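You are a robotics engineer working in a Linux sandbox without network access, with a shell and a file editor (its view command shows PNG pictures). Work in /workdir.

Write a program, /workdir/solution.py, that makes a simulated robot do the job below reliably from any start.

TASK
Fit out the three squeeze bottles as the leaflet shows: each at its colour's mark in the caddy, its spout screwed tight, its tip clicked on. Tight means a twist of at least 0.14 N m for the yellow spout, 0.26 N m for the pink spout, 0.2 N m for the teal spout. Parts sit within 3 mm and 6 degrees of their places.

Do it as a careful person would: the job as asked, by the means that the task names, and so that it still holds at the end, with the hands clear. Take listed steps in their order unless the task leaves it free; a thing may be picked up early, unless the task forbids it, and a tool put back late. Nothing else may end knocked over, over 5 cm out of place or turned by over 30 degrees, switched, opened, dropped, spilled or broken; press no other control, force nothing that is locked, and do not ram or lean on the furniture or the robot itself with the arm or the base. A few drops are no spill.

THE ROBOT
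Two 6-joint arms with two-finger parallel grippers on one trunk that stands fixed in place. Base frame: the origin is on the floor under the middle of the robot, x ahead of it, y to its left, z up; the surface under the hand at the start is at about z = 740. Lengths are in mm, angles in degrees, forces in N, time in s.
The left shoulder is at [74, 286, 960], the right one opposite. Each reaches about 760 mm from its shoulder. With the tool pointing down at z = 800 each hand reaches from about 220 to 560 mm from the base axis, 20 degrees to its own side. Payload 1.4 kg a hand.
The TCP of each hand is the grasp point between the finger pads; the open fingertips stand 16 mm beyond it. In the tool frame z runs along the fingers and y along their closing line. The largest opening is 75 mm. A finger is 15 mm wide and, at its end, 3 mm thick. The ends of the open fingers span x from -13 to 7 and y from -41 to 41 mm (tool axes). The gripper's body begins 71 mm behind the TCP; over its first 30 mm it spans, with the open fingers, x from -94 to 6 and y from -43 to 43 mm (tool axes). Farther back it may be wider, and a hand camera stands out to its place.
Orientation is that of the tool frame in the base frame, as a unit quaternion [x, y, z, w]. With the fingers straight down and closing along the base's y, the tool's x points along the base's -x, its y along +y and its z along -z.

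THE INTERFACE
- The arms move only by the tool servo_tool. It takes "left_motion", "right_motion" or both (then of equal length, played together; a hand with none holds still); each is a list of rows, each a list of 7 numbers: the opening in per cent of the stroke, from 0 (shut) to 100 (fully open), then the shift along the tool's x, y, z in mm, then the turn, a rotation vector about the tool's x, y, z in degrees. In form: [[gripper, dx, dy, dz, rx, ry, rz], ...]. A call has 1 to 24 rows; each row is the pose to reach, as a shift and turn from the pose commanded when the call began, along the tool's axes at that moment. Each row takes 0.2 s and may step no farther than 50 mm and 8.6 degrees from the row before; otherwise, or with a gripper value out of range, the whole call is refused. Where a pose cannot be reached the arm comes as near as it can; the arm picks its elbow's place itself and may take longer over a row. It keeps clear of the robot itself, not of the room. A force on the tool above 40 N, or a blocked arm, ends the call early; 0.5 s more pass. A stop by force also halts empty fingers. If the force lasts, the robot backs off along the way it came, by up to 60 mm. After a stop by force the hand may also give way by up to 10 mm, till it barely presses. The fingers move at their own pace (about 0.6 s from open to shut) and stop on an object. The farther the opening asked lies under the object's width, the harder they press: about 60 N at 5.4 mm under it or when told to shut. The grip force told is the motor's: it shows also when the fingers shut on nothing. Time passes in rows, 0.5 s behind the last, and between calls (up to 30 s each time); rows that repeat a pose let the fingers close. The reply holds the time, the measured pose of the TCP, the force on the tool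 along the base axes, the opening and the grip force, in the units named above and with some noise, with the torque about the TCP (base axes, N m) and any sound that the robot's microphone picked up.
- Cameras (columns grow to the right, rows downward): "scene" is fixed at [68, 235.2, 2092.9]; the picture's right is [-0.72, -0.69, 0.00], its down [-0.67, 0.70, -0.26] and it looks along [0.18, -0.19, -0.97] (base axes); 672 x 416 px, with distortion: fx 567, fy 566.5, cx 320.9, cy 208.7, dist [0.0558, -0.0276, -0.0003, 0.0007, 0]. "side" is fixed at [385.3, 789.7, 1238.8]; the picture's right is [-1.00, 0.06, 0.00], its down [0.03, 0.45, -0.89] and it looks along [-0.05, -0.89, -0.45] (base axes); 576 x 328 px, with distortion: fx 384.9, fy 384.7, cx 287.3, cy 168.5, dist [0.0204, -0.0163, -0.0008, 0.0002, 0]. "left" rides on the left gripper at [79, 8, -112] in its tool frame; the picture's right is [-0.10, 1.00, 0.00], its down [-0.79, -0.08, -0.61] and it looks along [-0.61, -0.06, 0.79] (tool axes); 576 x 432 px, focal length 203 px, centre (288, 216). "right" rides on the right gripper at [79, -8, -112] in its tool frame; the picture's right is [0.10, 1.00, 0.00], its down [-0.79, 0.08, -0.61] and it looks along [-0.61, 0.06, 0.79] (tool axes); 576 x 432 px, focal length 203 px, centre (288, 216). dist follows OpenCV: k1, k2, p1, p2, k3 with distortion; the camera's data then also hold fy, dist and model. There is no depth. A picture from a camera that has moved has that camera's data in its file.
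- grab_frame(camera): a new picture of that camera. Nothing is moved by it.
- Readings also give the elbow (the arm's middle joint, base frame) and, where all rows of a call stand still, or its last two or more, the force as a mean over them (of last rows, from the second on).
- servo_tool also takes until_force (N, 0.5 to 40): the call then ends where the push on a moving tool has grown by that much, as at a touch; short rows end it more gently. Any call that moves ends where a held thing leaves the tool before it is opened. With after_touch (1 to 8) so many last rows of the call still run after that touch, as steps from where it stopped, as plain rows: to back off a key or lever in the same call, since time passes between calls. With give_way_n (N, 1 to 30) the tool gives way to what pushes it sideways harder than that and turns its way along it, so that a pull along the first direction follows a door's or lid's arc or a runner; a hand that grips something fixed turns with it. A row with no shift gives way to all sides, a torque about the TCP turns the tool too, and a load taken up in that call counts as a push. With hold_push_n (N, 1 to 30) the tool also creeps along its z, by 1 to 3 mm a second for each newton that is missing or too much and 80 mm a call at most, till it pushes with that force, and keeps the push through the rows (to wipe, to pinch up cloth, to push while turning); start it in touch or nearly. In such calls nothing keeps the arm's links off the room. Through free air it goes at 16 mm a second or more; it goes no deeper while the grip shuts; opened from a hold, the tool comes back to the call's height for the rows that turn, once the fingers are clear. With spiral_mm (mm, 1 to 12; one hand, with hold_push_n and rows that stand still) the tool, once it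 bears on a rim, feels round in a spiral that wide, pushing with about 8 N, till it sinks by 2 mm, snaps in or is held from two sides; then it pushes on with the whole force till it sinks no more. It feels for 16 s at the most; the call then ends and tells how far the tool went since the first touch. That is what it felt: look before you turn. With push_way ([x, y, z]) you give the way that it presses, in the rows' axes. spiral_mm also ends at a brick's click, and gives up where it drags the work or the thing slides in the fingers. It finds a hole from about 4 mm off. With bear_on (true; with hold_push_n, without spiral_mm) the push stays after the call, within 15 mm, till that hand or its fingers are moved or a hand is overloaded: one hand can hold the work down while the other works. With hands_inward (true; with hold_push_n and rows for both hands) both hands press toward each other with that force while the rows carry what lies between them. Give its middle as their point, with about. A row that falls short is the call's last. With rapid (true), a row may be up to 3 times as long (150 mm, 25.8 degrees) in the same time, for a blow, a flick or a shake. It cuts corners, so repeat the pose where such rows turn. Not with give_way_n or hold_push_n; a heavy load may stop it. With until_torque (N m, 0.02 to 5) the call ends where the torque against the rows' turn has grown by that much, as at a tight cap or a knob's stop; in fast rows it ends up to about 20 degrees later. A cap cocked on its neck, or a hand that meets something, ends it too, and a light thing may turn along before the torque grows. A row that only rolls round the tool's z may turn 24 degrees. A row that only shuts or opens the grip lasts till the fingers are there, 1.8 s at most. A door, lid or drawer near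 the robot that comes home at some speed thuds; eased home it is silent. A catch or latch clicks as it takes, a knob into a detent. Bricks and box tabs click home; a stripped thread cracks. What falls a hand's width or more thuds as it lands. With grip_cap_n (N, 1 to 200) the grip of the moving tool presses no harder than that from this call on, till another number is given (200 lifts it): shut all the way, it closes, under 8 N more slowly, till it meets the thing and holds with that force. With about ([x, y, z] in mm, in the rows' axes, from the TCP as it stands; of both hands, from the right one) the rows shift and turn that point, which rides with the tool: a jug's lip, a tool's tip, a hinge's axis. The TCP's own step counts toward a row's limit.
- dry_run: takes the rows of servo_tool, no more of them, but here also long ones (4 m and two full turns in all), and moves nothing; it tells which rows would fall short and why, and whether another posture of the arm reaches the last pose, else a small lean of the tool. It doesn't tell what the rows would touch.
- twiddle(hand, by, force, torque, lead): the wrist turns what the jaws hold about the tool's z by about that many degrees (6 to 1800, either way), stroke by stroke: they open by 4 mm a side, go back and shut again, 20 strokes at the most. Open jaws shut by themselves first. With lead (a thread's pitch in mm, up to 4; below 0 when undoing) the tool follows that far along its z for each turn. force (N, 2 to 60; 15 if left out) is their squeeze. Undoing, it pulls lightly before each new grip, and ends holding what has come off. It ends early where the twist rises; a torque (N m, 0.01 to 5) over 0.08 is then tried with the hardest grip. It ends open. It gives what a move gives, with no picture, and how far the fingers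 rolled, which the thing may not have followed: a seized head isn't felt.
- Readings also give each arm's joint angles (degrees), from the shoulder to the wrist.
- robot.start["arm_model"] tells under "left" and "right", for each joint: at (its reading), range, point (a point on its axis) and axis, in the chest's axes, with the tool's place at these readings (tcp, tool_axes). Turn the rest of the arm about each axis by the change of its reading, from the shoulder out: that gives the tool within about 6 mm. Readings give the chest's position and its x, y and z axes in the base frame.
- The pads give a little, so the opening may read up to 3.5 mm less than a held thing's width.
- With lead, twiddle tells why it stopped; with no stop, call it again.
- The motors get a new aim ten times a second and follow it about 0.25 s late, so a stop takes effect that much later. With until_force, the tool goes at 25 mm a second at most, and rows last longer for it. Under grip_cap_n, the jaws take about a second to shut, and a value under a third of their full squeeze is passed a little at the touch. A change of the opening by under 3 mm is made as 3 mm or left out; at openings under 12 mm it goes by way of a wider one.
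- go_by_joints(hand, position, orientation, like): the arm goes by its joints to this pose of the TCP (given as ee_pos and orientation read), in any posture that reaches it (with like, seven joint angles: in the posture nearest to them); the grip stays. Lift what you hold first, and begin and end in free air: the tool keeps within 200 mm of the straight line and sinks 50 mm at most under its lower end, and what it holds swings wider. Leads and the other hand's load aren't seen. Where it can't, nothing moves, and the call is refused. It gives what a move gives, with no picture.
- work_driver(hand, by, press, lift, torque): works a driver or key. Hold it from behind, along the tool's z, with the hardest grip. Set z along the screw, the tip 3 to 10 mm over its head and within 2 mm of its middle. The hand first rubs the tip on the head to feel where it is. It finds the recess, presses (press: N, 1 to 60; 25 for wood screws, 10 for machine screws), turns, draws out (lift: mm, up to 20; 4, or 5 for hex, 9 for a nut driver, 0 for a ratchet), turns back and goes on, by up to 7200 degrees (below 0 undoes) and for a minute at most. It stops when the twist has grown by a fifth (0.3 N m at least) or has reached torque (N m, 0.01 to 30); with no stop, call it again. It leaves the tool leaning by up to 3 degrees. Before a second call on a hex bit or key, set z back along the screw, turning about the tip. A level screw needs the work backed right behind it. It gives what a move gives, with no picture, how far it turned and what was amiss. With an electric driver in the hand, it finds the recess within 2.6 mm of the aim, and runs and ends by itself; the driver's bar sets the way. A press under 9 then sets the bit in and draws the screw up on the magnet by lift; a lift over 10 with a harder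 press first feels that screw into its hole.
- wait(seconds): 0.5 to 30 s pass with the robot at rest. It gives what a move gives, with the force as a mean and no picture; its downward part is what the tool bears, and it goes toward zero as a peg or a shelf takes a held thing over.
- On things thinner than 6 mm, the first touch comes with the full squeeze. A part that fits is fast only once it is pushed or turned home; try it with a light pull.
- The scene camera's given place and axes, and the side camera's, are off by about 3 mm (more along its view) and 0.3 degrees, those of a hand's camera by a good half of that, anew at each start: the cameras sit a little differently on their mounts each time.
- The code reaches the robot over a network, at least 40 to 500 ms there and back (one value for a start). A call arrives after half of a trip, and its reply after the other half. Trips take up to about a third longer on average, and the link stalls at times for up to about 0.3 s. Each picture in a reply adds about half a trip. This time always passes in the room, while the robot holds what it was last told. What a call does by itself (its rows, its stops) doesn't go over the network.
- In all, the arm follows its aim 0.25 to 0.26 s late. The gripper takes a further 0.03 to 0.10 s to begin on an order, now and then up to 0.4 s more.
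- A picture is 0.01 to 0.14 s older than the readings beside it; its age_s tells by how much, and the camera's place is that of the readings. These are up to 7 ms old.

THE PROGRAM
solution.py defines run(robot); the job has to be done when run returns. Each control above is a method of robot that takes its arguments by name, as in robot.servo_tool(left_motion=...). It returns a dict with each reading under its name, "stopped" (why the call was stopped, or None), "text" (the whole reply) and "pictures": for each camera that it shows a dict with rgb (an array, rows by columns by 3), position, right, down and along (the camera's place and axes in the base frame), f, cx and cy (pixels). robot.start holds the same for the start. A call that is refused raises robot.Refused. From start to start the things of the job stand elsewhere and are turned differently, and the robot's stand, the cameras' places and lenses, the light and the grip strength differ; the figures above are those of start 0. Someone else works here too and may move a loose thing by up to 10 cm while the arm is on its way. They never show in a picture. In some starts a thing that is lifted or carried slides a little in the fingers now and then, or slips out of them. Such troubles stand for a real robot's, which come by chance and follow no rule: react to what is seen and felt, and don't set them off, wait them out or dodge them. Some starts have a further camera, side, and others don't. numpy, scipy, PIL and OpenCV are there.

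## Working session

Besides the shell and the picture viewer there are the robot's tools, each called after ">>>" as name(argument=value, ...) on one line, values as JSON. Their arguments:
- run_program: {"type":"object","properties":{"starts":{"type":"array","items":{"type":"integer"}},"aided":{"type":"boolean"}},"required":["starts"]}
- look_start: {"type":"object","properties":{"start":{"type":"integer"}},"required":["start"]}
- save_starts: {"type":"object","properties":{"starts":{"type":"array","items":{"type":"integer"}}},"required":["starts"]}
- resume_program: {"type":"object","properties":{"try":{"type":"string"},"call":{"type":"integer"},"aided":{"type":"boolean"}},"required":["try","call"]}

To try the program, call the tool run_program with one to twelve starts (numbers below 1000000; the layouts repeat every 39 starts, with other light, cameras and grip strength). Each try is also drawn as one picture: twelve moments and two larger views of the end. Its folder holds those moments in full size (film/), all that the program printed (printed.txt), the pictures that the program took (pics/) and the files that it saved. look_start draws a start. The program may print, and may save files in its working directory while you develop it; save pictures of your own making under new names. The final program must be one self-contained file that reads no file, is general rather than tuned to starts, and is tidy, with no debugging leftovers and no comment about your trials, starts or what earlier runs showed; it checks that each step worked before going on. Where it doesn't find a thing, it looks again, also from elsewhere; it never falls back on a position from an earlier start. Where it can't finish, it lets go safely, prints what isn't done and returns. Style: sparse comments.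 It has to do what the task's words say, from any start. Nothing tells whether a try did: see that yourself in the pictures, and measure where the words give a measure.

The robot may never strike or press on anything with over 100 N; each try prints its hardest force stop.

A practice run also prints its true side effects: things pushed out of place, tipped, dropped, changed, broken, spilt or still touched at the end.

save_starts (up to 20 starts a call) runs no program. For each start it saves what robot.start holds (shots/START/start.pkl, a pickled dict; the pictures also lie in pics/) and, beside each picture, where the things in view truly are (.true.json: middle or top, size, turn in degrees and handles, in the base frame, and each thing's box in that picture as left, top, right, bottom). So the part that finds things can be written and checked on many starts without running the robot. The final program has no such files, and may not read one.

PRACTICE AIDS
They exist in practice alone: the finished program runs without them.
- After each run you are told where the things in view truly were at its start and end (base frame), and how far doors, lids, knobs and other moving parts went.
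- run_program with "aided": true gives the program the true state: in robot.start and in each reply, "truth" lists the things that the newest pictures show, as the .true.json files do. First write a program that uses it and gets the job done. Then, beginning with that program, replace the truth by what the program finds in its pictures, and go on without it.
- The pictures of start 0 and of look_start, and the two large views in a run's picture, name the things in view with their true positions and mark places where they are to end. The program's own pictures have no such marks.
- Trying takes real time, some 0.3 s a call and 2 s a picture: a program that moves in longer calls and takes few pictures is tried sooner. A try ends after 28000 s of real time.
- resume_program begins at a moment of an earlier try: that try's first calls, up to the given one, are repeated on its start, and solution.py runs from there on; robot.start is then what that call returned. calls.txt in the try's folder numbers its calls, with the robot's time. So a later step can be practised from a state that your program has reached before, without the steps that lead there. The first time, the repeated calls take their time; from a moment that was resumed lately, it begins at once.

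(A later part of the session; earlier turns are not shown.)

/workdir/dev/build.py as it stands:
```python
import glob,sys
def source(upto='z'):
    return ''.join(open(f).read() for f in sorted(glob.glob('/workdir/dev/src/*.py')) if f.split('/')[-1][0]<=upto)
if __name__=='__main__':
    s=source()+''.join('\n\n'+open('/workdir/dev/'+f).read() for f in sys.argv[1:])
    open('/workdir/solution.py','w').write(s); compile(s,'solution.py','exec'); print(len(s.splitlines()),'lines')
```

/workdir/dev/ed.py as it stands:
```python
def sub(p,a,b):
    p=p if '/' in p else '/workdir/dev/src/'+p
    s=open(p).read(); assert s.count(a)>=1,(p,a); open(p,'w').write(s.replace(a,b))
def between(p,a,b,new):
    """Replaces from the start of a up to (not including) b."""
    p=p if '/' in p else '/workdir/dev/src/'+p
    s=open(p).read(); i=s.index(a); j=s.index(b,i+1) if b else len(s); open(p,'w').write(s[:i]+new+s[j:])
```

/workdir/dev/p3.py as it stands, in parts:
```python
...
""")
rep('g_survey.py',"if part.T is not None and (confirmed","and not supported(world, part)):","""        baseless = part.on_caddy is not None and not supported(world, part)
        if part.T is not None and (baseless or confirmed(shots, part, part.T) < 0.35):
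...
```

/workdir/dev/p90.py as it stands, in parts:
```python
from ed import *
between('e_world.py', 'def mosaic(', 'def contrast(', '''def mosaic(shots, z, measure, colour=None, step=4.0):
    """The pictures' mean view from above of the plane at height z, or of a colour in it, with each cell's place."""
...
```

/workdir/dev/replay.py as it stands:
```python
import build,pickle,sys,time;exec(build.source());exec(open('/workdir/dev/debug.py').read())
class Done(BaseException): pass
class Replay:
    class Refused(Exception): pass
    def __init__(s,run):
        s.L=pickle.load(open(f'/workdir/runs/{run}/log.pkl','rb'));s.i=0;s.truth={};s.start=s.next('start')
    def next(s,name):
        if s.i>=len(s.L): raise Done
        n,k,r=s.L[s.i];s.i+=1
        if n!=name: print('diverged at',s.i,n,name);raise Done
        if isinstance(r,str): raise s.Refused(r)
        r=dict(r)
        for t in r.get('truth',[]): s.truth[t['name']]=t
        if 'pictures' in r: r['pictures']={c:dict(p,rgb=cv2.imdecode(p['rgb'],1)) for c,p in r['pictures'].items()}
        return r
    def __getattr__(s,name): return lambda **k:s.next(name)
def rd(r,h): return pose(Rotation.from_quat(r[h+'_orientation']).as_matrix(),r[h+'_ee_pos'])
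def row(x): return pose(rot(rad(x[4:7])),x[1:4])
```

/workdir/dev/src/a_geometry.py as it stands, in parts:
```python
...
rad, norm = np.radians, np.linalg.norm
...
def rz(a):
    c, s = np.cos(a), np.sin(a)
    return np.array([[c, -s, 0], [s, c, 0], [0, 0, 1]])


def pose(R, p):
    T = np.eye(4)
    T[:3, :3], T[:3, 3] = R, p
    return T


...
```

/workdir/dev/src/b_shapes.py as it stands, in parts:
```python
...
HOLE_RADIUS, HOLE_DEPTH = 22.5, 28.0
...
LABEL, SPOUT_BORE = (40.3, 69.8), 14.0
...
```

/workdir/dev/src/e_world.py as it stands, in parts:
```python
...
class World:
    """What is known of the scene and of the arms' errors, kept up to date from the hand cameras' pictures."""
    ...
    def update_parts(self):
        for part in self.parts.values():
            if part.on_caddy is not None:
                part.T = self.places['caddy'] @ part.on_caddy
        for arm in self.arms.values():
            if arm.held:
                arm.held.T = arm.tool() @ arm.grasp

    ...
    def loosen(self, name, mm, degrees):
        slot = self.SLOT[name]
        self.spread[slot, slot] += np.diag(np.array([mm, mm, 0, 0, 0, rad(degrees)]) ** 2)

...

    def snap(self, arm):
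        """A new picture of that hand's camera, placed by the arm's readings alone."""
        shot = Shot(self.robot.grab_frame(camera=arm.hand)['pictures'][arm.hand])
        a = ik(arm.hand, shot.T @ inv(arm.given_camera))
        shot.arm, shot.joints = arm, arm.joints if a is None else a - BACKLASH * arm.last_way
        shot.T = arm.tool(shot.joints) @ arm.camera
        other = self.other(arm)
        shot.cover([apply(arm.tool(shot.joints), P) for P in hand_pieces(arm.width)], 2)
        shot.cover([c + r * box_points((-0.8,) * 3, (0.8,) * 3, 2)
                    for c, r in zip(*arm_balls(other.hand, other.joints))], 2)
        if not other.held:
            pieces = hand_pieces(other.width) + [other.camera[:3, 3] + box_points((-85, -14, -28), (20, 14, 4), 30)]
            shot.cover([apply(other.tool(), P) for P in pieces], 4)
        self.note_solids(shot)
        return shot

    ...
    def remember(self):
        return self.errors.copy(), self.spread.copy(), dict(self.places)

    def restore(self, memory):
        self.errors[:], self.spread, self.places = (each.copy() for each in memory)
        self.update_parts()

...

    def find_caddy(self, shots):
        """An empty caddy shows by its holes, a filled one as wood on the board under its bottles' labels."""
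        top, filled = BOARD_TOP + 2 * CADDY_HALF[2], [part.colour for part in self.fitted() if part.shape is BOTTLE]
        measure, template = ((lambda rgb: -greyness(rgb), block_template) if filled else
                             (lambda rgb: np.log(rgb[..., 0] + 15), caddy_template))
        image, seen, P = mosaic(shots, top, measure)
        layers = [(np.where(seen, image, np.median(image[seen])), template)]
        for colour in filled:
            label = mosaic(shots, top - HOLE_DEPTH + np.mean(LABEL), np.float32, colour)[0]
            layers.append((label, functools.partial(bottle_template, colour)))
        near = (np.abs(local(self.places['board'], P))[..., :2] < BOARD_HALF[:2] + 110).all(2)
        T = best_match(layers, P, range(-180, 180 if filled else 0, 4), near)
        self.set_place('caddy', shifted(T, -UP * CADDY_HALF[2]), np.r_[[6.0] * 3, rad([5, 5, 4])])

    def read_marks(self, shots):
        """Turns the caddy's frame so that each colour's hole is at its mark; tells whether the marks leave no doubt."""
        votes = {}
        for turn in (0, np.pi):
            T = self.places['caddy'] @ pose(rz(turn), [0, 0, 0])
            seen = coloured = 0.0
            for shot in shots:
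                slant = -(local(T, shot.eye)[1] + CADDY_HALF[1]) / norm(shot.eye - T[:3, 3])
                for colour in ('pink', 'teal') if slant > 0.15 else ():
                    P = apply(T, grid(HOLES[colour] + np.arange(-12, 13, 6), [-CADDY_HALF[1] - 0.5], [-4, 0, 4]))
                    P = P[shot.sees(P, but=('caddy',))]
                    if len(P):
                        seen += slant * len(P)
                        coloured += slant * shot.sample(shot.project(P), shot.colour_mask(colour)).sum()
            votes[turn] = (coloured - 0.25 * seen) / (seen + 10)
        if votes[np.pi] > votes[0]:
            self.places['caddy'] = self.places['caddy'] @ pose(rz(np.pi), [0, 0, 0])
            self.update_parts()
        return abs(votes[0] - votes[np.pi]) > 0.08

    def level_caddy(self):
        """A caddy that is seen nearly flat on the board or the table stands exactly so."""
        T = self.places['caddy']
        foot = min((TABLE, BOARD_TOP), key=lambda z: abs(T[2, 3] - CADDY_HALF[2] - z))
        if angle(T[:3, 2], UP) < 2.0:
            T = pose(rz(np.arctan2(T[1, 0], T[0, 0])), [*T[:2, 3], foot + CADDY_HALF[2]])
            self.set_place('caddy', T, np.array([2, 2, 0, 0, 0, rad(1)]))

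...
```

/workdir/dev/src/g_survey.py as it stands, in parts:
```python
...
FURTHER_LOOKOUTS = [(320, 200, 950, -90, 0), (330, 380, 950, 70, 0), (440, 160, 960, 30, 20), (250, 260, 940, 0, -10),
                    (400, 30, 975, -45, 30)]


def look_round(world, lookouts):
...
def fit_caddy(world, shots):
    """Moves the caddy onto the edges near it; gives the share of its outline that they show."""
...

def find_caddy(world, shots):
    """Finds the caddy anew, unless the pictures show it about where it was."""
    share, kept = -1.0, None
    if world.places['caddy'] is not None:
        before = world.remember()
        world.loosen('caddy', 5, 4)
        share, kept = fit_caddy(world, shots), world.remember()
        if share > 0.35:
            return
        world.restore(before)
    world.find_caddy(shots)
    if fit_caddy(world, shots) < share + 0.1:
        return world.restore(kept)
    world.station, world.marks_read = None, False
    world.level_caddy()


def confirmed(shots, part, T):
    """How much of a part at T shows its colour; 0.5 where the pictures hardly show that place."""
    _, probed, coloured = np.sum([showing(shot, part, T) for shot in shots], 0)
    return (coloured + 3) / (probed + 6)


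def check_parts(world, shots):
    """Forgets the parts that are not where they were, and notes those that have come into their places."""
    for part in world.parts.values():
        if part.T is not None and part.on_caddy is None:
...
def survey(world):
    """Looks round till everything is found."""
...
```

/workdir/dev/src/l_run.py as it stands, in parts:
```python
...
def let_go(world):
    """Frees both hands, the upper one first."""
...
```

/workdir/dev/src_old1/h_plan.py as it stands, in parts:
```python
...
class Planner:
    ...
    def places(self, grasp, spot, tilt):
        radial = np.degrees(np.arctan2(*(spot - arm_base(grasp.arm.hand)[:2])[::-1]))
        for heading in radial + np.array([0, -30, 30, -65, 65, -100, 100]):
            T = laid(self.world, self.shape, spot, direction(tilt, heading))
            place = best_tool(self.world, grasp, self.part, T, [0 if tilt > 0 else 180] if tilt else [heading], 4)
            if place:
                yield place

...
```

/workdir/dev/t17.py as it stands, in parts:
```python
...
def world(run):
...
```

```bash
cd /workdir/dev; cat > p91.py <<'EOF'
from ed import *
sub('e_world.py', "top - HOLE_DEPTH + np.mean(LABEL), np.float32", "top - HOLE_DEPTH + LABEL[0], np.float32")
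between('g_survey.py', 'def find_caddy(', 'def confirmed(', '''def find_caddy(world, shots):
    """Finds the caddy anew, unless the pictures show it about where it was."""
    share, kept = -1.0, None
    if world.places['caddy'] is not None:
        before = world.remember()
        world.loosen('caddy', 5, 4)
        share, kept = fit_caddy(world, shots), world.remember()
        if share > WELL_SEEN:
            return
        world.restore(before)
    world.find_caddy(shots)
    rough, fits = world.remember(), [(share + 0.1, kept)]
    for turn in 0, 9, -9, 18, -18:
        world.restore(rough)
        world.turn_caddy(rad(turn))
        fits.append((fit_caddy(world, shots), world.remember()))
        if fits[-1][0] > WELL_SEEN:
            break
    _, best = max(fits, key=lambda fit: fit[0])
    world.restore(best)
    if best is not kept:
        world.station, world.marks_read = None, False
        world.level_caddy()


''')
sub('g_survey.py', '''                    (400, 30, 975, -45, 30)]
''', '''                    (400, 30, 975, -45, 30)]
WELL_SEEN = 0.6  # share of the caddy's outline
''')
sub('e_world.py', '''    def snap(self, arm):''', '''    def turn_caddy(self, turn):
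        self.places['caddy'] = self.places['caddy'] @ pose(rz(turn), [0, 0, 0])
        self.update_parts()

    def snap(self, arm):''')
sub('e_world.py', '''            self.places['caddy'] = self.places['caddy'] @ pose(rz(np.pi), [0, 0, 0])
            self.update_parts()
''', '''            self.turn_caddy(np.pi)
''')
EOF
python p91.py;  (OMP_NUM_THREADS=1 timeout 560 python t84.py 0 2 > /tmp/a.txt 2>&1 &  OMP_NUM_THREADS=1 timeout 560 python t84.py 1 2 > /tmp/b.txt 2>&1; wait); cat /tmp/a.txt /tmp/b.txt; grep -h "caddy check" ../runs/03[235]*/printed.txt | awk '{printf "%.2f\n", $(NF-1)/($NF+1)}' | sort -n | awk '{a[NR]=$1} END {print NR; for(i=1;i<=30;i++) printf "%s ", a[i]; print a[int(NR/2)]}'
```

```text
   match [-0.3  0.6 -0. ] 0.1 [376. -41. 767.] 0.0
OK  s/028_start0 224 3 3 miss 0.3 turn -0.2 True [['27', '673'], ['495', '629']] 5s
   match [-1.7 -0.9 -0. ] 1.4 [386. -39. 767.] 0.0
OK  s/028_start0 364 3 5 miss 1.0 turn -0.3 True [['33', '738'], ['528', '656']] 5s
   match [ 0.8  0.6 -0. ] 3.4 [391.  87. 767.] 0.0
OK  /029_start56 616 3 8 miss 0.3 turn 0.0 True [['27', '1120'], ['1011', '1207']] 7s
   match [ 0.8  0.6 -0. ] 3.3 [391.  87. 767.] 0.0
OK  /029_start56 669 3 8 miss 0.4 turn -0.1 True [['159', '1468'], ['1033', '1243']] 7s
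   match [-1.4  1.1  0. ] -1.5 [397.  11. 767.] 0.0
OK  /029_start58 204 3 3 miss 0.2 turn -0.1 True [['26', '632'], ['595', '745']] 5s
   match [-0.9  2.2 -0. ] -1.6 [ 369. -102.  767.] 0.0
OK  /029_start67 123 1 1 miss 0.2 turn 0.1 True [['41', '1217'], ['1040', '1305']] 3s
   match [2.1 0.7 0. ] 2.0 [446. -13. 767.] 0.0
OK  032_start108 258 3 4 miss 0.2 turn -0.1 True [['25', '684'], ['601', '755']] 5s
   match [ 1.4 -1.7 -0. ] -1.7 [379. -74. 767.] 0.0
OK  032_start110 328 3 5 miss 0.1 turn 0.0 True [['275', '690'], ['460', '596']] 5s
   match [ 1.9 -1.2  0. ] -1.0 [486. -11. 767.] 0.0
OK  032_start112 219 3 3 miss 0.6 turn 0.1 True [['61', '725'], ['550', '753']] 5s
   match [-1.2 -2.1  0. ] 0.1 [429. -14. 767.] 0.0
OK  032_start114 706 3 7 miss 0.5 turn -0.1 True [['44', '644'], ['545', '723']] 5s
   match [-1.1  1.3  0. ] 0.2 [457.   7. 767.] 0.0
OK  033_start129 357 3 5 miss 0.8 turn -0.4 True [['35', '755'], ['603', '827']] 5s
   match [-0.2 -1.5 -0. ] 1.2 [384.  57. 767.] 0.0
OK  033_start132 659 3 8 miss 0.3 turn 0.1 True [['65', '640'], ['537', '637']] 5s
   match [-0.7  1.8  0. ] 0.1 [357. -70. 767.] 0.0
OK  033_start145 294 3 4 miss 0.7 turn -0.0 True [['8', '544'], ['454', '554']] 5s
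   match [-0.2  1.6  0. ] 0.2 [356. -70. 767.] 0.0
OK  033_start145 339 3 4 miss 1.2 turn -0.0 True [['13', '745'], ['441', '563']] 4s
   match [-1.1  1.8 -0. ] 7.9 [397.  42. 767.] 0.0
OK  35_start1010 209 1 1 miss 0.1 turn 0.1 True [['109', '1189'], ['1050', '1288']] 2s
   match [-1.  -0.5 -0. ] -1.0 [397.  41. 767.] 0.0
OK  35_start1010 902 3 8 miss 0.1 turn -0.1 True [['25', '618'], ['513', '662']] 3s
   match [-2.5  0.6  0. ] -1.8 [367. -45. 767.] 0.0
OK  /028_start11 768 3 6 miss 1.1 turn -0.0 True [['295', '759'], ['427', '668']] 5s
   match [-1.6 -2.1 -0. ] 1.0 [382. -78. 767.] 0.0
OK  s/028_start6 640 3 6 miss 0.2 turn -0.1 True [['27', '635'], ['529', '661']] 5s
   match [-1.8 -2.  -0. ] 1.0 [382. -78. 767.] 0.0
OK  s/028_start6 695 3 6 miss 0.2 turn -0.1 True [['16', '705'], ['504', '634']] 5s
   match [-0.8 -0.7  0. ] -1.5 [437.  49. 767.] 0.0
OK  s/028_start9 249 3 4 miss 0.2 turn -0.0 True [['44', '711'], ['560', '700']] 5s
   match [ 0.6 -2.  -0. ] -1.7 [439. -18. 767.] 0.0
OK  /029_start55 235 3 5 miss 0.2 turn -0.0 True [['23', '713'], ['625', '750']] 5s
   match [ 0.5 -1.6 -0. ] 2.1 [439. -18. 767.] 0.0
OK  /029_start55 492 3 5 miss 0.2 turn -0.1 True [['29', '645'], ['586', '715']] 5s
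   match [-1.9 -0.7 -0. ] -1.0 [410.  41. 767.] 0.0
OK  /029_start62 507 3 5 miss 0.0 turn 0.1 True [['19', '629'], ['537', '688']] 4s
   match [-2.1 -0.7 -0. ] -1.0 [410.  41. 767.] 0.0
OK  /029_start62 595 3 5 miss 0.1 turn 0.0 True [['67', '703'], ['542', '684']] 3s
   match [-3.5 -1.3 -0. ] -0.1 [371.  25. 767.] 0.0
OK  /029_start66 862 3 8 miss 0.5 turn 0.0 True [['50', '1441'], ['1105', '1321']] 6s
   match [-1.   0.3  0. ] -173.5 [413.  28. 767.] 0.0
OK  /029_start68 173 1 1 miss 0.2 turn 0.0 True [['427', '1442'], ['1077', '1445']] 3s
   match [ 1.2 -0.9  0. ] -2.8 [419.  25. 767.] 0.0
OK  /029_start68 573 3 5 miss 0.5 turn -0.1 True [['43', '721'], ['537', '736']] 5s
   match [-1.3  0.8 -0. ] -0.1 [397.  43. 767.] 0.0
OK  032_start113 687 3 7 miss 0.5 turn 0.0 True [['54', '674'], ['511', '694']] 4s
   match [ 2.1  0.9 -0. ] 0.2 [366.  67. 767.] 0.0
OK  /032_start85 558 3 5 miss 0.6 turn -0.0 True [['9', '619'], ['459', '569']] 4s
   match [0.9 1.5 0. ] -1.2 [451.  38. 767.] 0.0
OK  033_start119 408 2 2 miss 0.4 turn -0.0 True [['328', '1111'], ['830', '1069']] 4s
   match [-2.7  0.7  0. ] -0.8 [451.  39. 767.] 0.0
OK  033_start119 482 3 3 miss 0.1 turn -0.0 True [['27', '742'], ['551', '742']] 5s
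0
                              
```

```bash
cd /workdir/dev; cat n.sh; ls ../runs/033_start129; grep -h "caddy check" ../runs/03[235]*/notes.txt | awk '{printf "%.2f\n", $(NF-1)/($NF+1)}' | sort -n | awk '{a[NR]=$1} END {print NR; for(i=1;i<=40;i++) printf "%s ", a[i]; print a[int(NR/2)]}'; cat t50.py
```

```text
#!/bin/bash
# n.sh RUN [from-pattern] [lines] ; X = further lines to leave out
f=/workdir/runs/$1/notes.txt
grep -v "^   cand\|^station\|^  File\|^    \|^Trace\|^  shares\|^  check\|^  caddy check\|^SURVEY\|^DUMP${X:+\|$X}" $f | sed 's/np.float64//g; s/np.int64//g; s/  */ /g; s/\[ /[/g; s/ \]/]/g; s/\.0,/,/g; s/\.0\]/]/g; s/\. / /g; s/\.\]/]/g; s/yellow /y/g; s/pink /p/g; s/teal /t/g' | if [ -n "$2" ]; then grep -m1 -A${3:-20} "$2"; else tail -n ${3:-12}; fi | cut -c1-${W:-170}
bottle.pkl
calls.txt
film
film.png
log.pkl
notes.txt
pics
printed.txt
snap243.png
snap250.png
snap378.png
snap395.png
snap402.png
snap412.png
snap435.png
snap441.png
snap452.png
solution.py
spout.pkl
spun_pink.pkl
spun_teal.pkl
spun_yellow.pkl
tip.pkl
tip_pink.pkl
tip_teal.pkl
tip_yellow.pkl
92
0.61 0.61 0.61 0.62 0.65 0.68 0.69 0.69 0.70 0.70 0.70 0.70 0.70 0.70 0.71 0.71 0.71 0.72 0.72 0.73 0.73 0.73 0.73 0.73 0.74 0.74 0.74 0.74 0.75 0.75 0.75 0.75 0.75 0.75 0.76 0.76 0.76 0.76 0.76 0.76 0.77
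from sv import *
import glob,re
# each trouble with the true error of the part concerned
for f in sorted(glob.glob('/workdir/runs/%s_start*'%sys.argv[1])):
    N=open(f+'/notes.txt').read().split('\n');L=None
    for i,l in enumerate(N):
        if l.startswith(('TROUBLE','SHIFTED')):
            L=L or pickle.load(open(f+'/log.pkl','rb'));m=re.search(r'call (\d+)',l);extra=''
            nm=re.search(r'(yellow|pink|teal) (spout|tip|bottle)|caddy',l)
            if m and nm:
                c=int(m[1]);name=nm[0];tn='bottle caddy' if name=='caddy' else name.replace('bottle','squeeze bottle')
                t=next((t for j in range(c,-1,-1) if not isinstance(L[j][2],str) for t in L[j][2].get('truth',[]) if t['name']==tn),None)
                st=next(L[j][2]['_state'] for j in range(c-1,0,-1) if not isinstance(L[j][2],str) and '_state' in L[j][2])
                b=next(t for t in L[0][2]['truth'] if t['name']=='bottle board');B=st['places']['board'];G=pose(rz(rad(b['yaw'])),b['centre']);G=G if G[:3,0]@B[:3,0]>0 else G@pose(rz(np.pi),[0,0,0]);G=G@inv(B)
                if name=='caddy': T=st['places']['caddy'];mid=None if T is None else T[:3,3]
                else: T=st['parts'].get(name);mid=None if T is None else apply(T,UP*globals()[name.split()[1].upper()].length/2)
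                if mid is not None and t: extra='ERR %s tilt %d/%d'%((t['centre']-apply(G,mid)).round().astype(int),angle(T[:3,2],UP),t['tilt'])
            print(f[-7:],re.sub(r' +',' ',l[8:]),'<',re.sub(r' +|np.int64',' ',N[i-1])[:int(sys.argv[2]) if len(sys.argv)>2 else 60],extra)
```

```bash
cd /workdir/dev; cat src/j_handle.py; cat src/d_arm.py
```

```text
# ---------------------------------------------------------------- taking and setting down

def try_to_go(world, arm, T):
    """Brings a hand to a pose, if there is a way; the other one makes way if it must."""
    a, other = arm.solve(T), world.other(arm)
    if leeway(a) < 0:
        return False
    if norm(other.tool()[:3, 3] - T[:3, 3]) < 330:
        other.park()
    return arm.travel(a)


def go(world, arm, T):
    if not try_to_go(world, arm, T):
        raise Trouble(f'no free way for the {arm.hand} arm')


def view(world, part, point, headings, leans):
    """A picture of a point on a part from close by, looking along the first heading that is free; or None."""
    options, tries = [], 3
    for (rank, heading), lean, arm in itertools.product(enumerate(headings), leans, world.arms.values()):
        T = pose(attitude(heading, lean), point) @ pose(np.eye(3), [14, 0, -25 - part.shape.span])
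        a = arm.solve(T)
        if not arm.engaged and leeway(a) > 4:
            options.append((rank / len(headings) * 2.5 + leans.index(lean) / 2 + norm(a - arm.joints) / 3, arm, T))
    for _, arm, T in sorted(options, key=lambda o: o[0]):
        sight = world.distance(np.linspace(point, apply(T, arm.camera[:3, 3]), 60), (part,))
        if tries and world.gap(arm, arm.solve(T), opening=60) > 9 and sight.min() > 1.5 and sight[6:].min() > 5:
            arm.opening, tries = 60.0, tries - 1
            if try_to_go(world, arm, T):
                return world.look(arm)
    return None


def measure_loose(world, shot, part, reaches=(7, 4, 2.5, 1.5, 1.5)):
    """Measures where a loose part lies, there or close by; forgets it if it is gone."""
    sight, middle = unit(part.middle - shot.eye), UP * part.shape.length / 2
    # A grazing view tells little of how far off a part lies.
    doubt = 0.1 * 50 ** np.interp(-sight[2], [0.25, 0.55], [0, 1])

    def fitted(start, reaches):
        resting = world.resting(part, start, 5, world.rest_tilt(part, start))

        def prior(T):
            return np.r_[resting(T), (apply(T, middle) - apply(start, middle)) @ sight / doubt]

        T, share = fit_part(part, start, [shot], prior, reaches, 0.1)
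        return T, share, overlap(shot, part, T)

    if showing(shot, part, part.T)[0] < 0.25:
        return
    T, share, covered = fitted(part.T, reaches)
    note('loose', part, share, confirmed([shot], part, T), covered, T[:3, 3] - part.T[:3, 3], angle(T[:3, 2], part.axis))
    if share < 0.4:
        other = fitted(nearby(shot, part, (3, 7, 12, 18)), (4, 2.5, 1.5, 1.5))
        if other[2] > max(0.8, covered + 0.1):
            T, share, covered = other
            note('  nearby', share, covered, T[:3, 3] - part.T[:3, 3])
    if not (share > 0.4 or share > 0.2 and confirmed([shot], part, T) > 0.35
            or share + covered / 2 > (0.6 if on_end(T) else 0.42)):
        part.forget()
        raise Trouble(f'the {part} is not where it was')
    part.T = T


def squared(G, height):
    """A part's pose in the tool's axes, as the closed fingers force it: midway between them and along their faces."""
    axis = unit(G[:3, 2] * [1, 0, 1])
    return pose(rot(cross(G[:3, 2], axis)) @ G[:3, :3], apply(G, UP * height) * [1, 0, 1] - height * axis)


def measure_held(shot):
    """Measures how the part sits in the fingers, where it may have slid."""
    arm = shot.arm
    part, tool = arm.held, shot.T @ inv(arm.camera)
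    grip = UP * HANDLING[part.shape].grips[0][0]
    before = squared(arm.grasp, grip[2])
    point = apply(before, grip)
    sight = unit((point - arm.camera[:3, 3]) * [1, 0, 1])
    play = 0.6 if part.shape is TIP else 1.2

    def fitted(mm, reaches):
        def prior(T):
            G = inv(tool) @ T
            shift, turn = apply(G, grip) - point, G[:3, 2] - before[:3, 2]
            return np.r_[shift / [mm, 0.6, mm], shift @ sight / (mm / 8), turn / rad([play * mm, 0.5, play * mm])]

        T, share = fit_part(part, tool @ before, [shot], prior, reaches, 0.05)
        return overlap(shot, part, T) + share / 10 - mm / 150, T

    _, T = max(fitted(1.5, (3, 2, 1.5, 1.5)), fitted(4.0, (7, 4, 2.5, 1.5, 1.5)), key=lambda fit: fit[0])
    G = inv(tool) @ T
    note('held', part, _, apply(G, grip) - point, np.degrees(cross(before[:3, 2], G[:3, 2])))
    arm.grasp, part.T = G, arm.tool() @ G


def as_held(arm):
    """The grasp that a hand has in fact."""
    axis, height = arm.grasp[:3, 2], HANDLING[arm.held.shape].grips[0][0]
    x, _, z = apply(arm.grasp, UP * height)
    return Grasp(arm, arm.held.shape, -np.degrees(np.arctan2(axis[0], -axis[2])), (height, x, z))


def hollowness(shot, tip, end):
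    """How much darker the middle of a tip's end is than the ring around it, as the logarithm of their ratio."""
    shifts = np.linspace(-1.2, 1.2, 5)
    face = grid(shifts, shifts, [end])[:, None] + np.vstack([circle(8) * 1.2, circle(24) * 4.3])
    light = np.log(shot.sample(shot.project(apply(tip.T, face))).sum(2) + 40)
    return (np.percentile(light[:, 8:], 30, axis=1) - light[:, :8].mean(1)).max()


def judge_ends(shot, tip):
    """Weighs whether the end that faces the camera is the open one, and turns the tip's frame round if need be."""
    end, sign = (0, -1) if (shot.eye - tip.middle) @ tip.axis < 0 else (TIP.length, 1)
    if sign * unit(shot.eye - tip.point(end)) @ tip.axis > 0.3:
        hole = hollowness(shot, tip, end) - (0.3 if on_end(tip.T) else 0.25)
        tip.evidence -= sign * max(hole, hole / 2)
        note('end', tip, end, hole, tip.evidence, tip.tilt, snapshot(shot, tip.point(end)))
    if tip.evidence < 0:
        tip.T, tip.evidence = tip.T @ pose(ry(np.pi), UP * TIP.length), -tip.evidence


def find_open_end(world, tip):
    """Looks at a tip's ends from close by; the open one has a dark hole."""
    for way in sorted((tip.axis, -tip.axis), key=lambda way: way[0] - 3 * way[2]):
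        if way[2] > -0.5 and tip.evidence < 0.12:
            headings = range(0, 360, 30) if on_end(tip.T) else bearing(-way) + np.array([0, 20, -20, 35, -35])
            leans = (-10, 0, -20) if way[2] > 0.5 else (22, 10, 34)
            shot = view(world, tip, tip.middle + way * TIP.length / 2, headings, leans)
            if shot:
                measure_loose(world, shot, tip)
                judge_ends(shot, tip)
    tip.ends_known = True


def close_in(world, arm, sight, point, approach):
    """Brings the open fingers onto a thing; sight takes a picture and gives the tool's pose for the grip."""
    go(world, arm, backed(sight(None), approach))
    tool = sight(world.look(arm))
    if norm(cross(tool[:3, 3] - arm.tool()[:3, 3], tool[:3, 2])) > 4:
        arm.line(backed(tool, approach), 8)
        tool = sight(world.look(arm))
    arm.line(backed(tool, 14), 8)
    tool = sight(world.look(arm))
    arm.settle(backed(tool, 14), 1.5, point, tool[:3, 2], 0.3, tries=2)
    arm.line(tool, 5)
    arm.settle(tool, 0.9, point, tries=4)


def take(world, part, grasp, tool):
    arm, how, on_part = grasp.arm, HANDLING[part.shape], inv(part.T) @ tool

    def room(clear, shift):
        return room_at(world, arm, [part.T @ shifted(on_part, shift * on_part[:3, 1])], (part,),
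                       grasp.width + 2 * clear, 0.5)

    if angle(-tool[:3, 2], UP) > 38:
        shot = view(world, part, part.middle, bearing(tool[:3, 2]) + np.array([0, 30, -30, 60, -60, 90, -90]),
                    (0, 12, 22))
        if shot:
            measure_loose(world, shot, part)
    clear, shift = max(itertools.product((3, 5, 8, 11), (0, 1.5, -1.5, 3, -3)),
                       key=lambda o: min(room(*o), ROOM) + min(o[0] - abs(o[1]), 3) / 2 + o[0] / 50 - abs(o[1]) / 20)
    arm.opening, least = min(grasp.width + 2 * clear, 75), min(room(clear, shift) - 2, 0.5)

    def sight(shot):
        if shot:
            measure_loose(world, shot, part)
            if room(clear, shift) < least:
                raise Shifted(f'the {part} lies otherwise than it seemed')
        T = part.T @ shifted(on_part, shift * on_part[:3, 1])
        if part.shape is not TIP or on_end(part.T):
            return T
        P = apply(T, hand_points(arm.hand, arm.opening))
        return lifted(T, -np.clip((P[:, 2] - world.floor(P)).min() + 0.3, 0, 3.5))

    close_in(world, arm, sight, grasp.point, how.approach)
    before = inv(arm.tool()) @ part.T
    width = arm.grip(0, grip_cap_n=how.squeeze)
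    note('gripped', part, width, arm.reading('gripper_force'))
    if not grasp.width - 5 < width < grasp.width + 3:
        arm.release(grasp.width + 2 * clear, how.approach)
        part.forget()
        raise Trouble(f'the grip missed the {part}')
    arm.held, arm.grasp = part, squared(before, grasp.height)
    arm.line(lifted(arm.tool(), 25), 8, partly=True)
    shot = world.look(arm)
    measure_held(shot)
    if part.shape is TIP and abs(arm.grasp[0, 2]) > 0.7:
        judge_ends(shot, part)
        arm.grasp = inv(arm.tool()) @ part.T


def tool_for(arm, goal, near):
    """The tool's pose, close to a planned one, that brings the held part's foot and axis to the goal."""
    T = near @ arm.grasp
    return pose(rot(cross(T[:3, 2], goal[:3, 2])) @ T[:3, :3], goal[:3, 3]) @ inv(arm.grasp)


def grounded(world, arm, tool):
    """A tool's pose, raised or lowered till the held thing or the hand just meets the ground."""
    P = apply(tool, np.vstack([apply(arm.grasp, arm.held.shape.cloud), hand_points(arm.hand, arm.width + 8)]))
    return lifted(tool, -(P[:, 2] - world.floor(P)).min())


def set_down(world, grasp, tool):
    arm, part = grasp.arm, grasp.arm.held
    planned = tool @ inv(grasp.on_part)
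    go(world, arm, lifted(tool, 22))
    measure_held(world.look(arm))
    corrected = grounded(world, arm, tool_for(arm, planned, tool))
    free = room_at(world, arm, [corrected], (part, 'floor'), arm.width + 8, 1.0) > 2
    tool = corrected if free else grounded(world, arm, tool)
    with contextlib.suppress(Stopped):
        arm.line(tool, 5)
        arm.settle(tool, 1.0, grasp.point, tries=3)
    note('down', part, apply(part.T, part.shape.cloud)[:, 2].min(), part.tilt)
    releases = HANDLING[part.shape].releases
    rest = min(releases, key=lambda rest: np.abs(np.subtract(releases[rest], part.tilt)).min())
    arm.held, part.T = None, laid(world, part.shape, part.middle[:2], direction(rest, bearing(part.axis)))
    arm.release(grasp.width + 9, HANDLING[part.shape].approach)
    measure_loose(world, world.look(arm), part, (12, 8, 4, 2.5, 1.5))


def move_caddy(world, arm, G, end):
    arm.opening = CADDY_OPENING
    close_in(world, arm, lambda shot: world.places['caddy'] @ G, CADDY_PAD, 35)
    width = arm.grip(0, grip_cap_n=50)
    note('caddy gripped', width)
    if not 9 < width < 30:
        arm.release(CADDY_OPENING, 35)
        raise Trouble('the grip missed the caddy')
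    arm.held, arm.grasp, world.places['caddy'] = Part('', Caddy), inv(G), None
    try:
        arm.line(lifted(arm.tool(), CADDY_LIFT), 6, partly=True)
        go(world, arm, lifted(end @ G, CADDY_LIFT))
        world.look(arm)
        arm.line(lifted(end @ G, 8), 6)
        arm.settle(lifted(end @ G, 8), 2.0, CADDY_PAD, tries=2)
    finally:
        lower_caddy(world, arm)
    world.look(arm, reach=12)
    note('caddy moved', world.places['caddy'][:3, 3] - end[:3, 3], bearing(world.places['caddy'][:3, 0]) - bearing(end[:3, 0]))


def lower_caddy(world, arm):
    try:
        if arm.width > 5:
            arm.line(lifted(grounded(world, arm, arm.tool()), -2), 4, partly=True)
            arm.bear(2, 3, 0)
            note('caddy down', arm.held.T[:3, 3], arm.reading('wrist_force'))
    finally:
        T, arm.held = arm.held.T, None
        foot = world.floor(T[None, :3, 3])[0]
        world.set_place('caddy', pose(rz(rad(bearing(T[:3, 0]))), [*T[:2, 3], foot + CADDY_HALF[2]]),
                        np.array([6, 6, 0, 0, 0, rad(5)]))
        arm.release(CADDY_OPENING, 40)


# ---------------------------------------------------------------- moving an arm

FRICTION = rad([0.35, 1.2, 0.9, 0.7, 0.55, 0.55])
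STICK_SLIP = rad([0.12, 0.5, 0.35, 0.15, 0.13, 0.13])
BACKLASH = rad(0.13)
STIFFNESS = np.array([80.0, 80, 80, 10, 10, 10]) * 1000
# Spread of an arm's errors: joint offsets, base shift and tilt, tool shift and turn, and the joints' passing play.
ARM_SPREAD = np.r_[rad([2.0] * 6), [6.0] * 3, rad([0.3] * 2), [1.5] * 3, rad([0.6] * 3), rad([0.16] * 6)]
LEVER_LENGTHS = np.array([500.0, 550, 400, 240, 180, 120])
PAD_MIDDLE = np.array([0.0, 0.0, 9.0])
RANDOM = np.random.default_rng(0)
Body = collections.namedtuple('Body', 'centres radii tool tool_read width')


class Trouble(Exception):
    """A step went wrong; the scene has to be looked at again."""


class Stopped(Trouble):
    """An arm has met something or lost what it held."""


class Shifted(Trouble):
    """A part lies a little otherwise than planned for."""


def between(A, B, step, turn=7.0):
    """Poses on the straight way from A to B."""
    shift, spin = B[:3, 3] - A[:3, 3], rotvec(B[:3, :3] @ A[:3, :3].T)
    n = int(max(norm(shift) / step, np.degrees(norm(spin)) / turn)) + 1
    return [pose(rot(spin * s) @ A[:3, :3], A[:3, 3] + shift * s) for s in np.arange(1, n + 1) / n]


def search_way(from_start, from_goal, free):
    """Grows ways from both ends at random till two of them can be joined."""
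    ends = np.array([from_start[0][0], from_goal[0][0]])
    for ways, others in [(from_start, from_goal), (from_goal, from_start)] * 600:
        if RANDOM.random() < 0.5:
            way = ways[RANDOM.integers(len(ways))]
            a = way[-1] + RANDOM.normal([0, -0.05, 0, 0, 0, 0], RANDOM.uniform(0.03, 0.2))
        else:
            aim = RANDOM.uniform(ends.min(0) - rad([35, 50, 40, 40, 40, 30]),
                                 ends.max(0) + rad([35, 0, 20, 40, 40, 30]))
            way = min(ways, key=lambda way: norm(way[-1] - aim))
            a = way[-1] + (aim - way[-1]) * min(1, 0.5 / norm(aim - way[-1]))
        if leeway(a) > 1 and free(way[-1], a):
            ways.append(way + [a])
            other = min(others, key=lambda way: norm(way[-1] - a))
            if free(a, other[-1]):
                return (ways[-1] + other[::-1])[::1 if ways is from_start else -1][1:]
    return None


class Arm:
    def __init__(self, world, hand, error):
        self.world, self.hand, self.error = world, hand, error
        self.aim = self.read()
        self.opening = 75.0
        self.held = self.grasp = self.steadies = None
        self.lag = {1: FRICTION.copy(), -1: -FRICTION}
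        self.last_way = np.zeros(6)
        self.seen_at = self.joints
        self.camera = self.given_camera = self.blank = None

    def reading(self, name):
        return np.array(self.world.reply[f'{self.hand}_{name}'], float)

    def read(self):
        return pose(Rotation.from_quat(self.reading('orientation')).as_matrix(), self.reading('ee_pos'))

    @property
    def joints(self):
        a = ik(self.hand, self.read())
        if a is None:
            q, s = self.reading('joint angles'), SIDE[self.hand]
            a = rad([-s * q[0], q[1], q[3] - 90, q[4] - 90, s * (q[5] - 90), s * q[6]])
        return a - BACKLASH * self.last_way

    @property
    def width(self):
        return float(self.reading('gripper_width'))

    @property
    def engaged(self):
        return self.held or self.steadies

    def tool(self, a=None, error=None):
        """The tool's true pose."""
        e = self.error if error is None else error
        T = fk(self.hand, (self.joints if a is None else a) + e[:6] + e[17:])
        return moved(T, np.r_[e[6:11], 0], arm_base(self.hand)) @ pose(rot(e[14:17]), e[11:14])

    def solve(self, T):
        """The joint angles that bring the tool truly to T, or None."""
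        e, base = self.error, arm_base(self.hand)
        a = ik(self.hand, inv(moved(np.eye(4), np.r_[e[6:11], 0], base)) @ T @ inv(pose(rot(e[14:17]), e[11:14])))
        return None if a is None else a - e[:6] - e[17:]

    def body(self, a=None, width=None):
        """What the other arm has to keep clear of."""
        a = self.joints if a is None else a
        return Body(*arm_balls(self.hand, a), self.tool(a), fk(self.hand, a), width or self.width)

    def levers(self, a, point):
        """How a point of the tool shifts and turns with each joint."""
        a = a + self.error[:6]
        return jacobian(self.hand, a, apply(fk(self.hand, a), point))

    def send(self, aims, **options):
        """Plays poses as rows; tells whether all of them ran."""
        if self.aim is None:
            self.regain()
        dense = []
        for T in aims:
            dense += between(dense[-1] if dense else self.aim, T, 48, 8.4)
        while dense:
            part, dense = dense[:24], dense[24:]
            steps = [inv(self.aim) @ T for T in part]
            rows = [[self.opening / 0.75, *D[:3, 3].tolist(), *np.degrees(rotvec(D[:3, :3])).tolist()] for D in steps]
            reply = self.world.call('servo_tool', **{self.hand + '_motion': rows}, **options)
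            self.aim = part[-1]
            if reply['stopped'] or any('out of reach' in key for key in reply):
                note('STOPPED', reply['stopped'], [v for key, v in reply.items() if 'out of reach' in key])
                self.aim = None
                return False
        return True

    def regain(self):
        """After a stop the commanded pose is unknown: gives it anew."""
        T = self.read()
        self.world.call('go_by_joints', hand=self.hand, position=T[:3, 3].tolist(),
                        orientation=Rotation.from_matrix(T[:3, :3]).as_quat().tolist())
        self.aim = T

    def follow(self, path, rest=3, learn=True, press=0.0):
        """Moves through joint angles, each joint led by as much as its friction holds it back.

        The soft joints are led on farther so as to press down by so many newtons (one value, or one a row)."""
        if self.aim is None:
            self.regain()
        start = self.joints
        turned, way, aims = start.copy(), np.zeros(6), []
        idle = start + BACKLASH * self.last_way + (self.lag[1] + self.lag[-1]) / 2
        for a, force in zip(path, np.broadcast_to(press, len(path))):
            moving = np.abs(a - turned) > rad(0.12)
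            way[moving], turned[moving] = np.sign(a - turned)[moving], a[moving]
            led = np.where(way == 0, idle, turned + np.where(way > 0, self.lag[1], self.lag[-1]) + BACKLASH * way)
            if force:
                led = led - force * self.levers(a, PAD_MIDDLE)[2] / STIFFNESS
            aims.append(fk(self.hand, np.clip(led, LOW, HIGH)))
        if not self.send(aims + aims[-1:] * rest):
            raise Stopped(f'the {self.hand} arm was stopped')
        stirred = np.abs(self.joints - start) > rad(0.1)
        self.last_way = np.where(stirred & (way != 0), way, self.last_way)
        if learn and rest > 1 and not (self.held and self.held.shape is Caddy):
            short = turned - self.joints
            for s in (1, -1):
                change = np.where(stirred, 0.35 * short, s * rad(0.15)) * (way == s)
                self.lag[s] = s * np.clip(s * (self.lag[s] + change), 0.1 * FRICTION, 2.5 * FRICTION)

    def straight(self, A, B, step):
        """Joint angles on the straight way from A to B, as far as the arm reaches."""
        return list(itertools.takewhile(lambda a: leeway(a) > -1, map(self.solve, between(A, B, step))))

    def line(self, T, step, partly=False):
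        path = self.straight(self.tool(), T, step)
        if not partly and leeway(self.solve(T)) <= -1:
            raise Trouble('a straight move is out of reach')
        if path:
            self.follow(path)

    def bear(self, *forces):
        """Stays where it is and presses down by these forces in turn."""
        self.follow([self.joints] * len(forces), rest=2, learn=False, press=forces)

    def route(self, start, goal, room):
        """Joint angles by which the arm, with what it holds, gets from start to goal clear of everything."""
        other = self.world.other(self)
        given = dict(but=(self.held, other.held), opening=max(self.width, 0 if self.held else self.opening),
                     beside=other.body(), load=self.held and apply(self.grasp, self.held.shape.cloud))
        ends = [(a, self.world.gaps(self, a, **given) - 1) for a in (start, goal)]
        ends = [(a, np.minimum(gaps, max(gaps.min(), 0) + room / 3)) for a, gaps in ends]

        def free(a, b):
            sweep, share, spare = np.abs(b - a) @ LEVER_LENGTHS + 1, 0.0, 0.0
            while share < 1:
                share = min(share + max(spare, 24) / sweep, 1.0)
                q = a + (b - a) * share
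                need = np.minimum(*[gaps + np.degrees(np.abs(q - end).max()) * room / 30 for end, gaps in ends])
                spare = (self.world.gaps(self, q, **given) - np.minimum(need, room)).min()
                if spare < 0:
                    return False
            return True

        def raised(a):
            T = self.tool(a)
            above = [self.solve(W) for W in (lifted(T, 40), backed(T, 50), lifted(T, 90), lifted(T, 150))]
            folded = [a + rad([0, -t, t / 2, t / 2, 0, 0]) for t in (12, 25, 45)]
            folded += [a - rad([0, t, 0, 0, 0, 0]) for t in (12, 25)]
            return [a] + [q for q in above + folded if leeway(q) > 1 and free(a, q)]

        if free(start, goal):
            return [goal]
        near_start, near_goal = raised(start), raised(goal)
        for a, b in sorted(itertools.product(near_start, near_goal),
                           key=lambda p: norm(p[0] - start) + norm(p[1] - goal)):
            if free(a, b):
                return [a, b, goal]
        return search_way([[start, a] for a in near_start], [[goal, b] for b in near_goal], free) if room < 10 else None

    def travel(self, goal):
        """Goes to these joint angles if there is a free way; tells whether there was."""
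        stops = self.route(self.joints, goal, 18)
        if not stops and self.world.other(self).park(insist=False):
            stops = self.route(self.joints, goal, 18)
        stops = stops or self.route(self.joints, goal, 7)
        if not stops: note('NO WAY', np.degrees(self.joints), np.degrees(goal))
        if stops:
            self.pass_through(stops, 3)
        return bool(stops)

    def pass_through(self, stops, rest):
        path = [self.joints]
        for b in stops:
            a = path[-1]
            ends = np.array([fk(self.hand, q)[:3, 3] for q in np.linspace(a, b, 6)])
            n = max(norm(np.diff(ends, axis=0), axis=1).sum() / (22 if self.held else 30), np.degrees(norm(b - a)) / 6)
            if n > 0.01:
                s = np.linspace(0, 1, int(n) + 3)[1:]
                path += [a + (b - a) * share for share in (s + s * s * (3 - 2 * s)) / 2]
        self.follow(path[1:] or path, rest)

    def park(self, insist=True):
        """Folds a free arm out of the way, after the other one if need be; tells whether it moved."""
        goal = rad([40 * SIDE[self.hand], 0, 0, -10, 0, 0])
        if self.engaged or np.abs(self.joints - goal).max() < rad(5):
            return False
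        stops = self.route(self.joints, goal, 18)
        if not stops and insist and self.world.other(self).park(insist=False):
            return self.park(insist=False)
        stops = stops or self.route(self.joints, goal, 7)
        if stops:
            self.pass_through(stops, 1)
        return bool(stops)

    def settle(self, T, within, point=PAD_MIDDLE, way=UP, along=1.0, tries=5):
        """Works a point of the tool toward its place at the pose T; gives the miss that is left.

        A miss along the given way counts only by the share along, and a turn about the upright hardly at all."""
        W = np.diag([1.0, 1, 1, 20, 20, 8])
        W[:3, :3] -= (1 - along) * np.outer(way, way)
        for left in range(tries, -1, -1):
            now, a = self.tool(), self.joints
            miss = W @ np.r_[apply(T, point) - apply(now, point), rotvec(T[:3, :3] @ now[:3, :3].T)]
            if not left or max(norm(miss[:3]), norm(miss[3:]) - 0.2) < within:
                break
            J, options = W @ self.levers(a, point), []
            for chosen in list(itertools.product((0, 1), repeat=6))[1:]:
                step = np.linalg.solve((J * chosen).T @ (J * chosen) + 20 * np.eye(6), (J * chosen).T @ miss)
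                if (np.abs(step) > rad(0.12)).sum() == sum(chosen) and leeway(a + step) >= min(leeway(a), -4):
                    options.append((norm(J @ step - miss) ** 2 + norm(J * STICK_SLIP * chosen) ** 2, step))
            if not options:
                break
            step = min(options, key=lambda o: o[0])[1]
            self.follow([a + step * share for share in ((0.5, 1) if np.abs(step).max() > rad(0.8) else (1,))], rest=2)
        return norm(miss[:3])

    def grip(self, opening, **options):
        if self.aim is None:
            self.regain()
        self.opening = opening
        self.send([self.aim] * 2, **options)
        return self.width

    def release(self, opening, retreat):
        self.grip(min(opening, 75.0))
        self.steadies = None
        self.line(backed(self.tool(), retreat), 7, partly=True)
```

```bash
cd /workdir/dev; python final.py; cp ../solution.py final_047.py; diff final_034.py ../solution.py; python -m pyflakes ../solution.py 2>&1 | head; awk 'length > 120' ../solution.py | wc -l
```

```text
undefined set()
unused set()
unread attributes set()
2780 lines; over 120/130/140: 0 0 0
954,955c954,955
< def mosaic(shots, z, measure, step=4.0):
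<     """The pictures' mean view from above of the plane at height z, with the place of each cell."""
---
> def mosaic(shots, z, measure, colour=None, step=4.0):
>     """The pictures' mean view from above of the plane at height z, or of a colour in it, with each cell's place."""
961c961
<         total += measure(shot.sample(uv)) * weight
---
>         total += measure(shot.sample(uv, shot.colour_mask(colour) if colour else None)) * weight
966,967c966,967
< def best_match(image, P, template, yaws, allowed=True):
<     """Slides a template, a function of its own x and y, over a mosaic; gives the pose that matches best."""
---
> def best_match(layers, P, yaws, allowed=True):
>     """Slides templates, functions of their own x and y, over their mosaics; gives the pose that matches best."""
973,974c973,975
<         kernel = template(*(cells @ rz(rad(yaw)))[:, :2].T).reshape(len(span), -1).astype(np.float32)
<         score = cv2.filter2D(image.astype(np.float32), -1, kernel, borderType=cv2.BORDER_CONSTANT)
---
>         x, y = (cells @ rz(rad(yaw)))[:, :2].T.reshape(2, len(span), -1)
>         score = sum(cv2.filter2D(np.float32(image), -1, np.float32(template(x, y)), borderType=cv2.BORDER_CONSTANT)
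>                     for image, template in layers)
1000a1002,1006
> def bottle_template(colour, x, y):
>     beyond = np.hypot(x - HOLES[colour], y) - BOTTLE.radius
>     return contrast(beyond < 0, (beyond > 4) & (beyond < 20)) / 2
> 
> 
1087a1094,1097
>     def turn_caddy(self, turn):
>         self.places['caddy'] = self.places['caddy'] @ pose(rz(turn), [0, 0, 0])
>         self.update_parts()
> 
1222,1223c1232,1233
<         T = best_match(np.clip((grey - wood) / -wood, 0, 1) * seen + 0.3 * ~seen, P, board_template,
<                        range(-180, 0, 5), P[..., 0] > 280)
---
>         image = np.clip((grey - wood) / -wood, 0, 1) * seen + 0.3 * ~seen
>         T = best_match([(image, board_template)], P, range(-180, 0, 5), P[..., 0] > 280)
1231,1232c1241,1243
<         self.places['leaflet'] = best_match(np.clip(blue - wood, 0, 0.6) * seen + 0.15 * ~seen, P, leaflet_template,
<                                             range(-135, -44, 2), P[..., 0] > self.places['board'][0, 3] + 60)
---
>         image = np.clip(blue - wood, 0, 0.6) * seen + 0.15 * ~seen
>         self.places['leaflet'] = best_match([(image, leaflet_template)], P, range(-135, -44, 2),
>                                             P[..., 0] > self.places['board'][0, 3] + 60)
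1235,1236c1246,1248
<         """An empty caddy shows by its holes, a filled one as wood on the board."""
<         measure, template = ((lambda rgb: -greyness(rgb), block_template) if self.fitted() else
---
>         """An empty caddy shows by its holes, a filled one as wood on the board under its bottles' labels."""
>         top, filled = BOARD_TOP + 2 * CADDY_HALF[2], [part.colour for part in self.fitted() if part.shape is BOTTLE]
>         measure, template = ((lambda rgb: -greyness(rgb), block_template) if filled else
1238c1250,1254
<         image, seen, P = mosaic(shots, BOARD_TOP + 2 * CADDY_HALF[2], measure)
---
>         image, seen, P = mosaic(shots, top, measure)
>         layers = [(np.where(seen, image, np.median(image[seen])), template)]
>         for colour in filled:
>             label = mosaic(shots, top - HOLE_DEPTH + LABEL[0], np.float32, colour)[0]
>             layers.append((label, functools.partial(bottle_template, colour)))
1240c1256
<         T = best_match(np.where(seen, image, np.median(image[seen])), P, template, range(-180, 0, 4), near)
---
>         T = best_match(layers, P, range(-180, 180 if filled else 0, 4), near)
1259,1260c1275
<             self.places['caddy'] = self.places['caddy'] @ pose(rz(np.pi), [0, 0, 0])
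<             self.update_parts()
---
>             self.turn_caddy(np.pi)
1499a1515
> WELL_SEEN = 0.6  # share of the caddy's outline
1538c1554
<         if share > 0.35:
---
>         if share > WELL_SEEN:
1542,1545c1558,1569
<     if fit_caddy(world, shots) < share + 0.1:
<         return world.restore(kept)
<     world.station, world.marks_read = None, False
<     world.level_caddy()
---
>     rough, fits = world.remember(), [(share + 0.1, kept)]
>     for turn in 0, 9, -9, 18, -18:
>         world.restore(rough)
>         world.turn_caddy(rad(turn))
>         fits.append((fit_caddy(world, shots), world.remember()))
>         if fits[-1][0] > WELL_SEEN:
>             break
>     _, best = max(fits, key=lambda fit: fit[0])
>     world.restore(best)
>     if best is not kept:
>         world.station, world.marks_read = None, False
>         world.level_caddy()
python3.13: No module named pyflakes
0
```

```bash
cd /workdir/dev; cat > t85.py <<'EOF'
from replay import *
for run in sys.argv[1:]:
    R = Replay(run); w = World(R); let_go(w); survey(w)
    st = next(l[2]['_state'] for l in R.L[R.i:] if isinstance(l[2], dict) and '_state' in l[2])
    print(run, R.i, {k: round(float(np.abs(w.places[k] - st['places'][k]).max()), 3) for k in w.places},
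          round(max(float(np.abs(p.T - st['parts'][str(p)]).max()) for p in w.parts.values()), 3), flush=True)
EOF
OMP_NUM_THREADS=1 timeout 400 python t85.py 035_start1010 035_start1011 035_start1012 033_start129 2>&1 | tail
```

```text
035_start1010 25 {'board': 0.0, 'caddy': 0.0, 'leaflet': 0.0} 0.0
035_start1011 25 {'board': 0.0, 'caddy': 0.0, 'leaflet': 0.0} 0.0
035_start1012 25 {'board': 0.0, 'caddy': 0.0, 'leaflet': 0.0} 0.0
033_start129 25 {'board': 0.0, 'caddy': 0.0, 'leaflet': 0.0} 0.0
```

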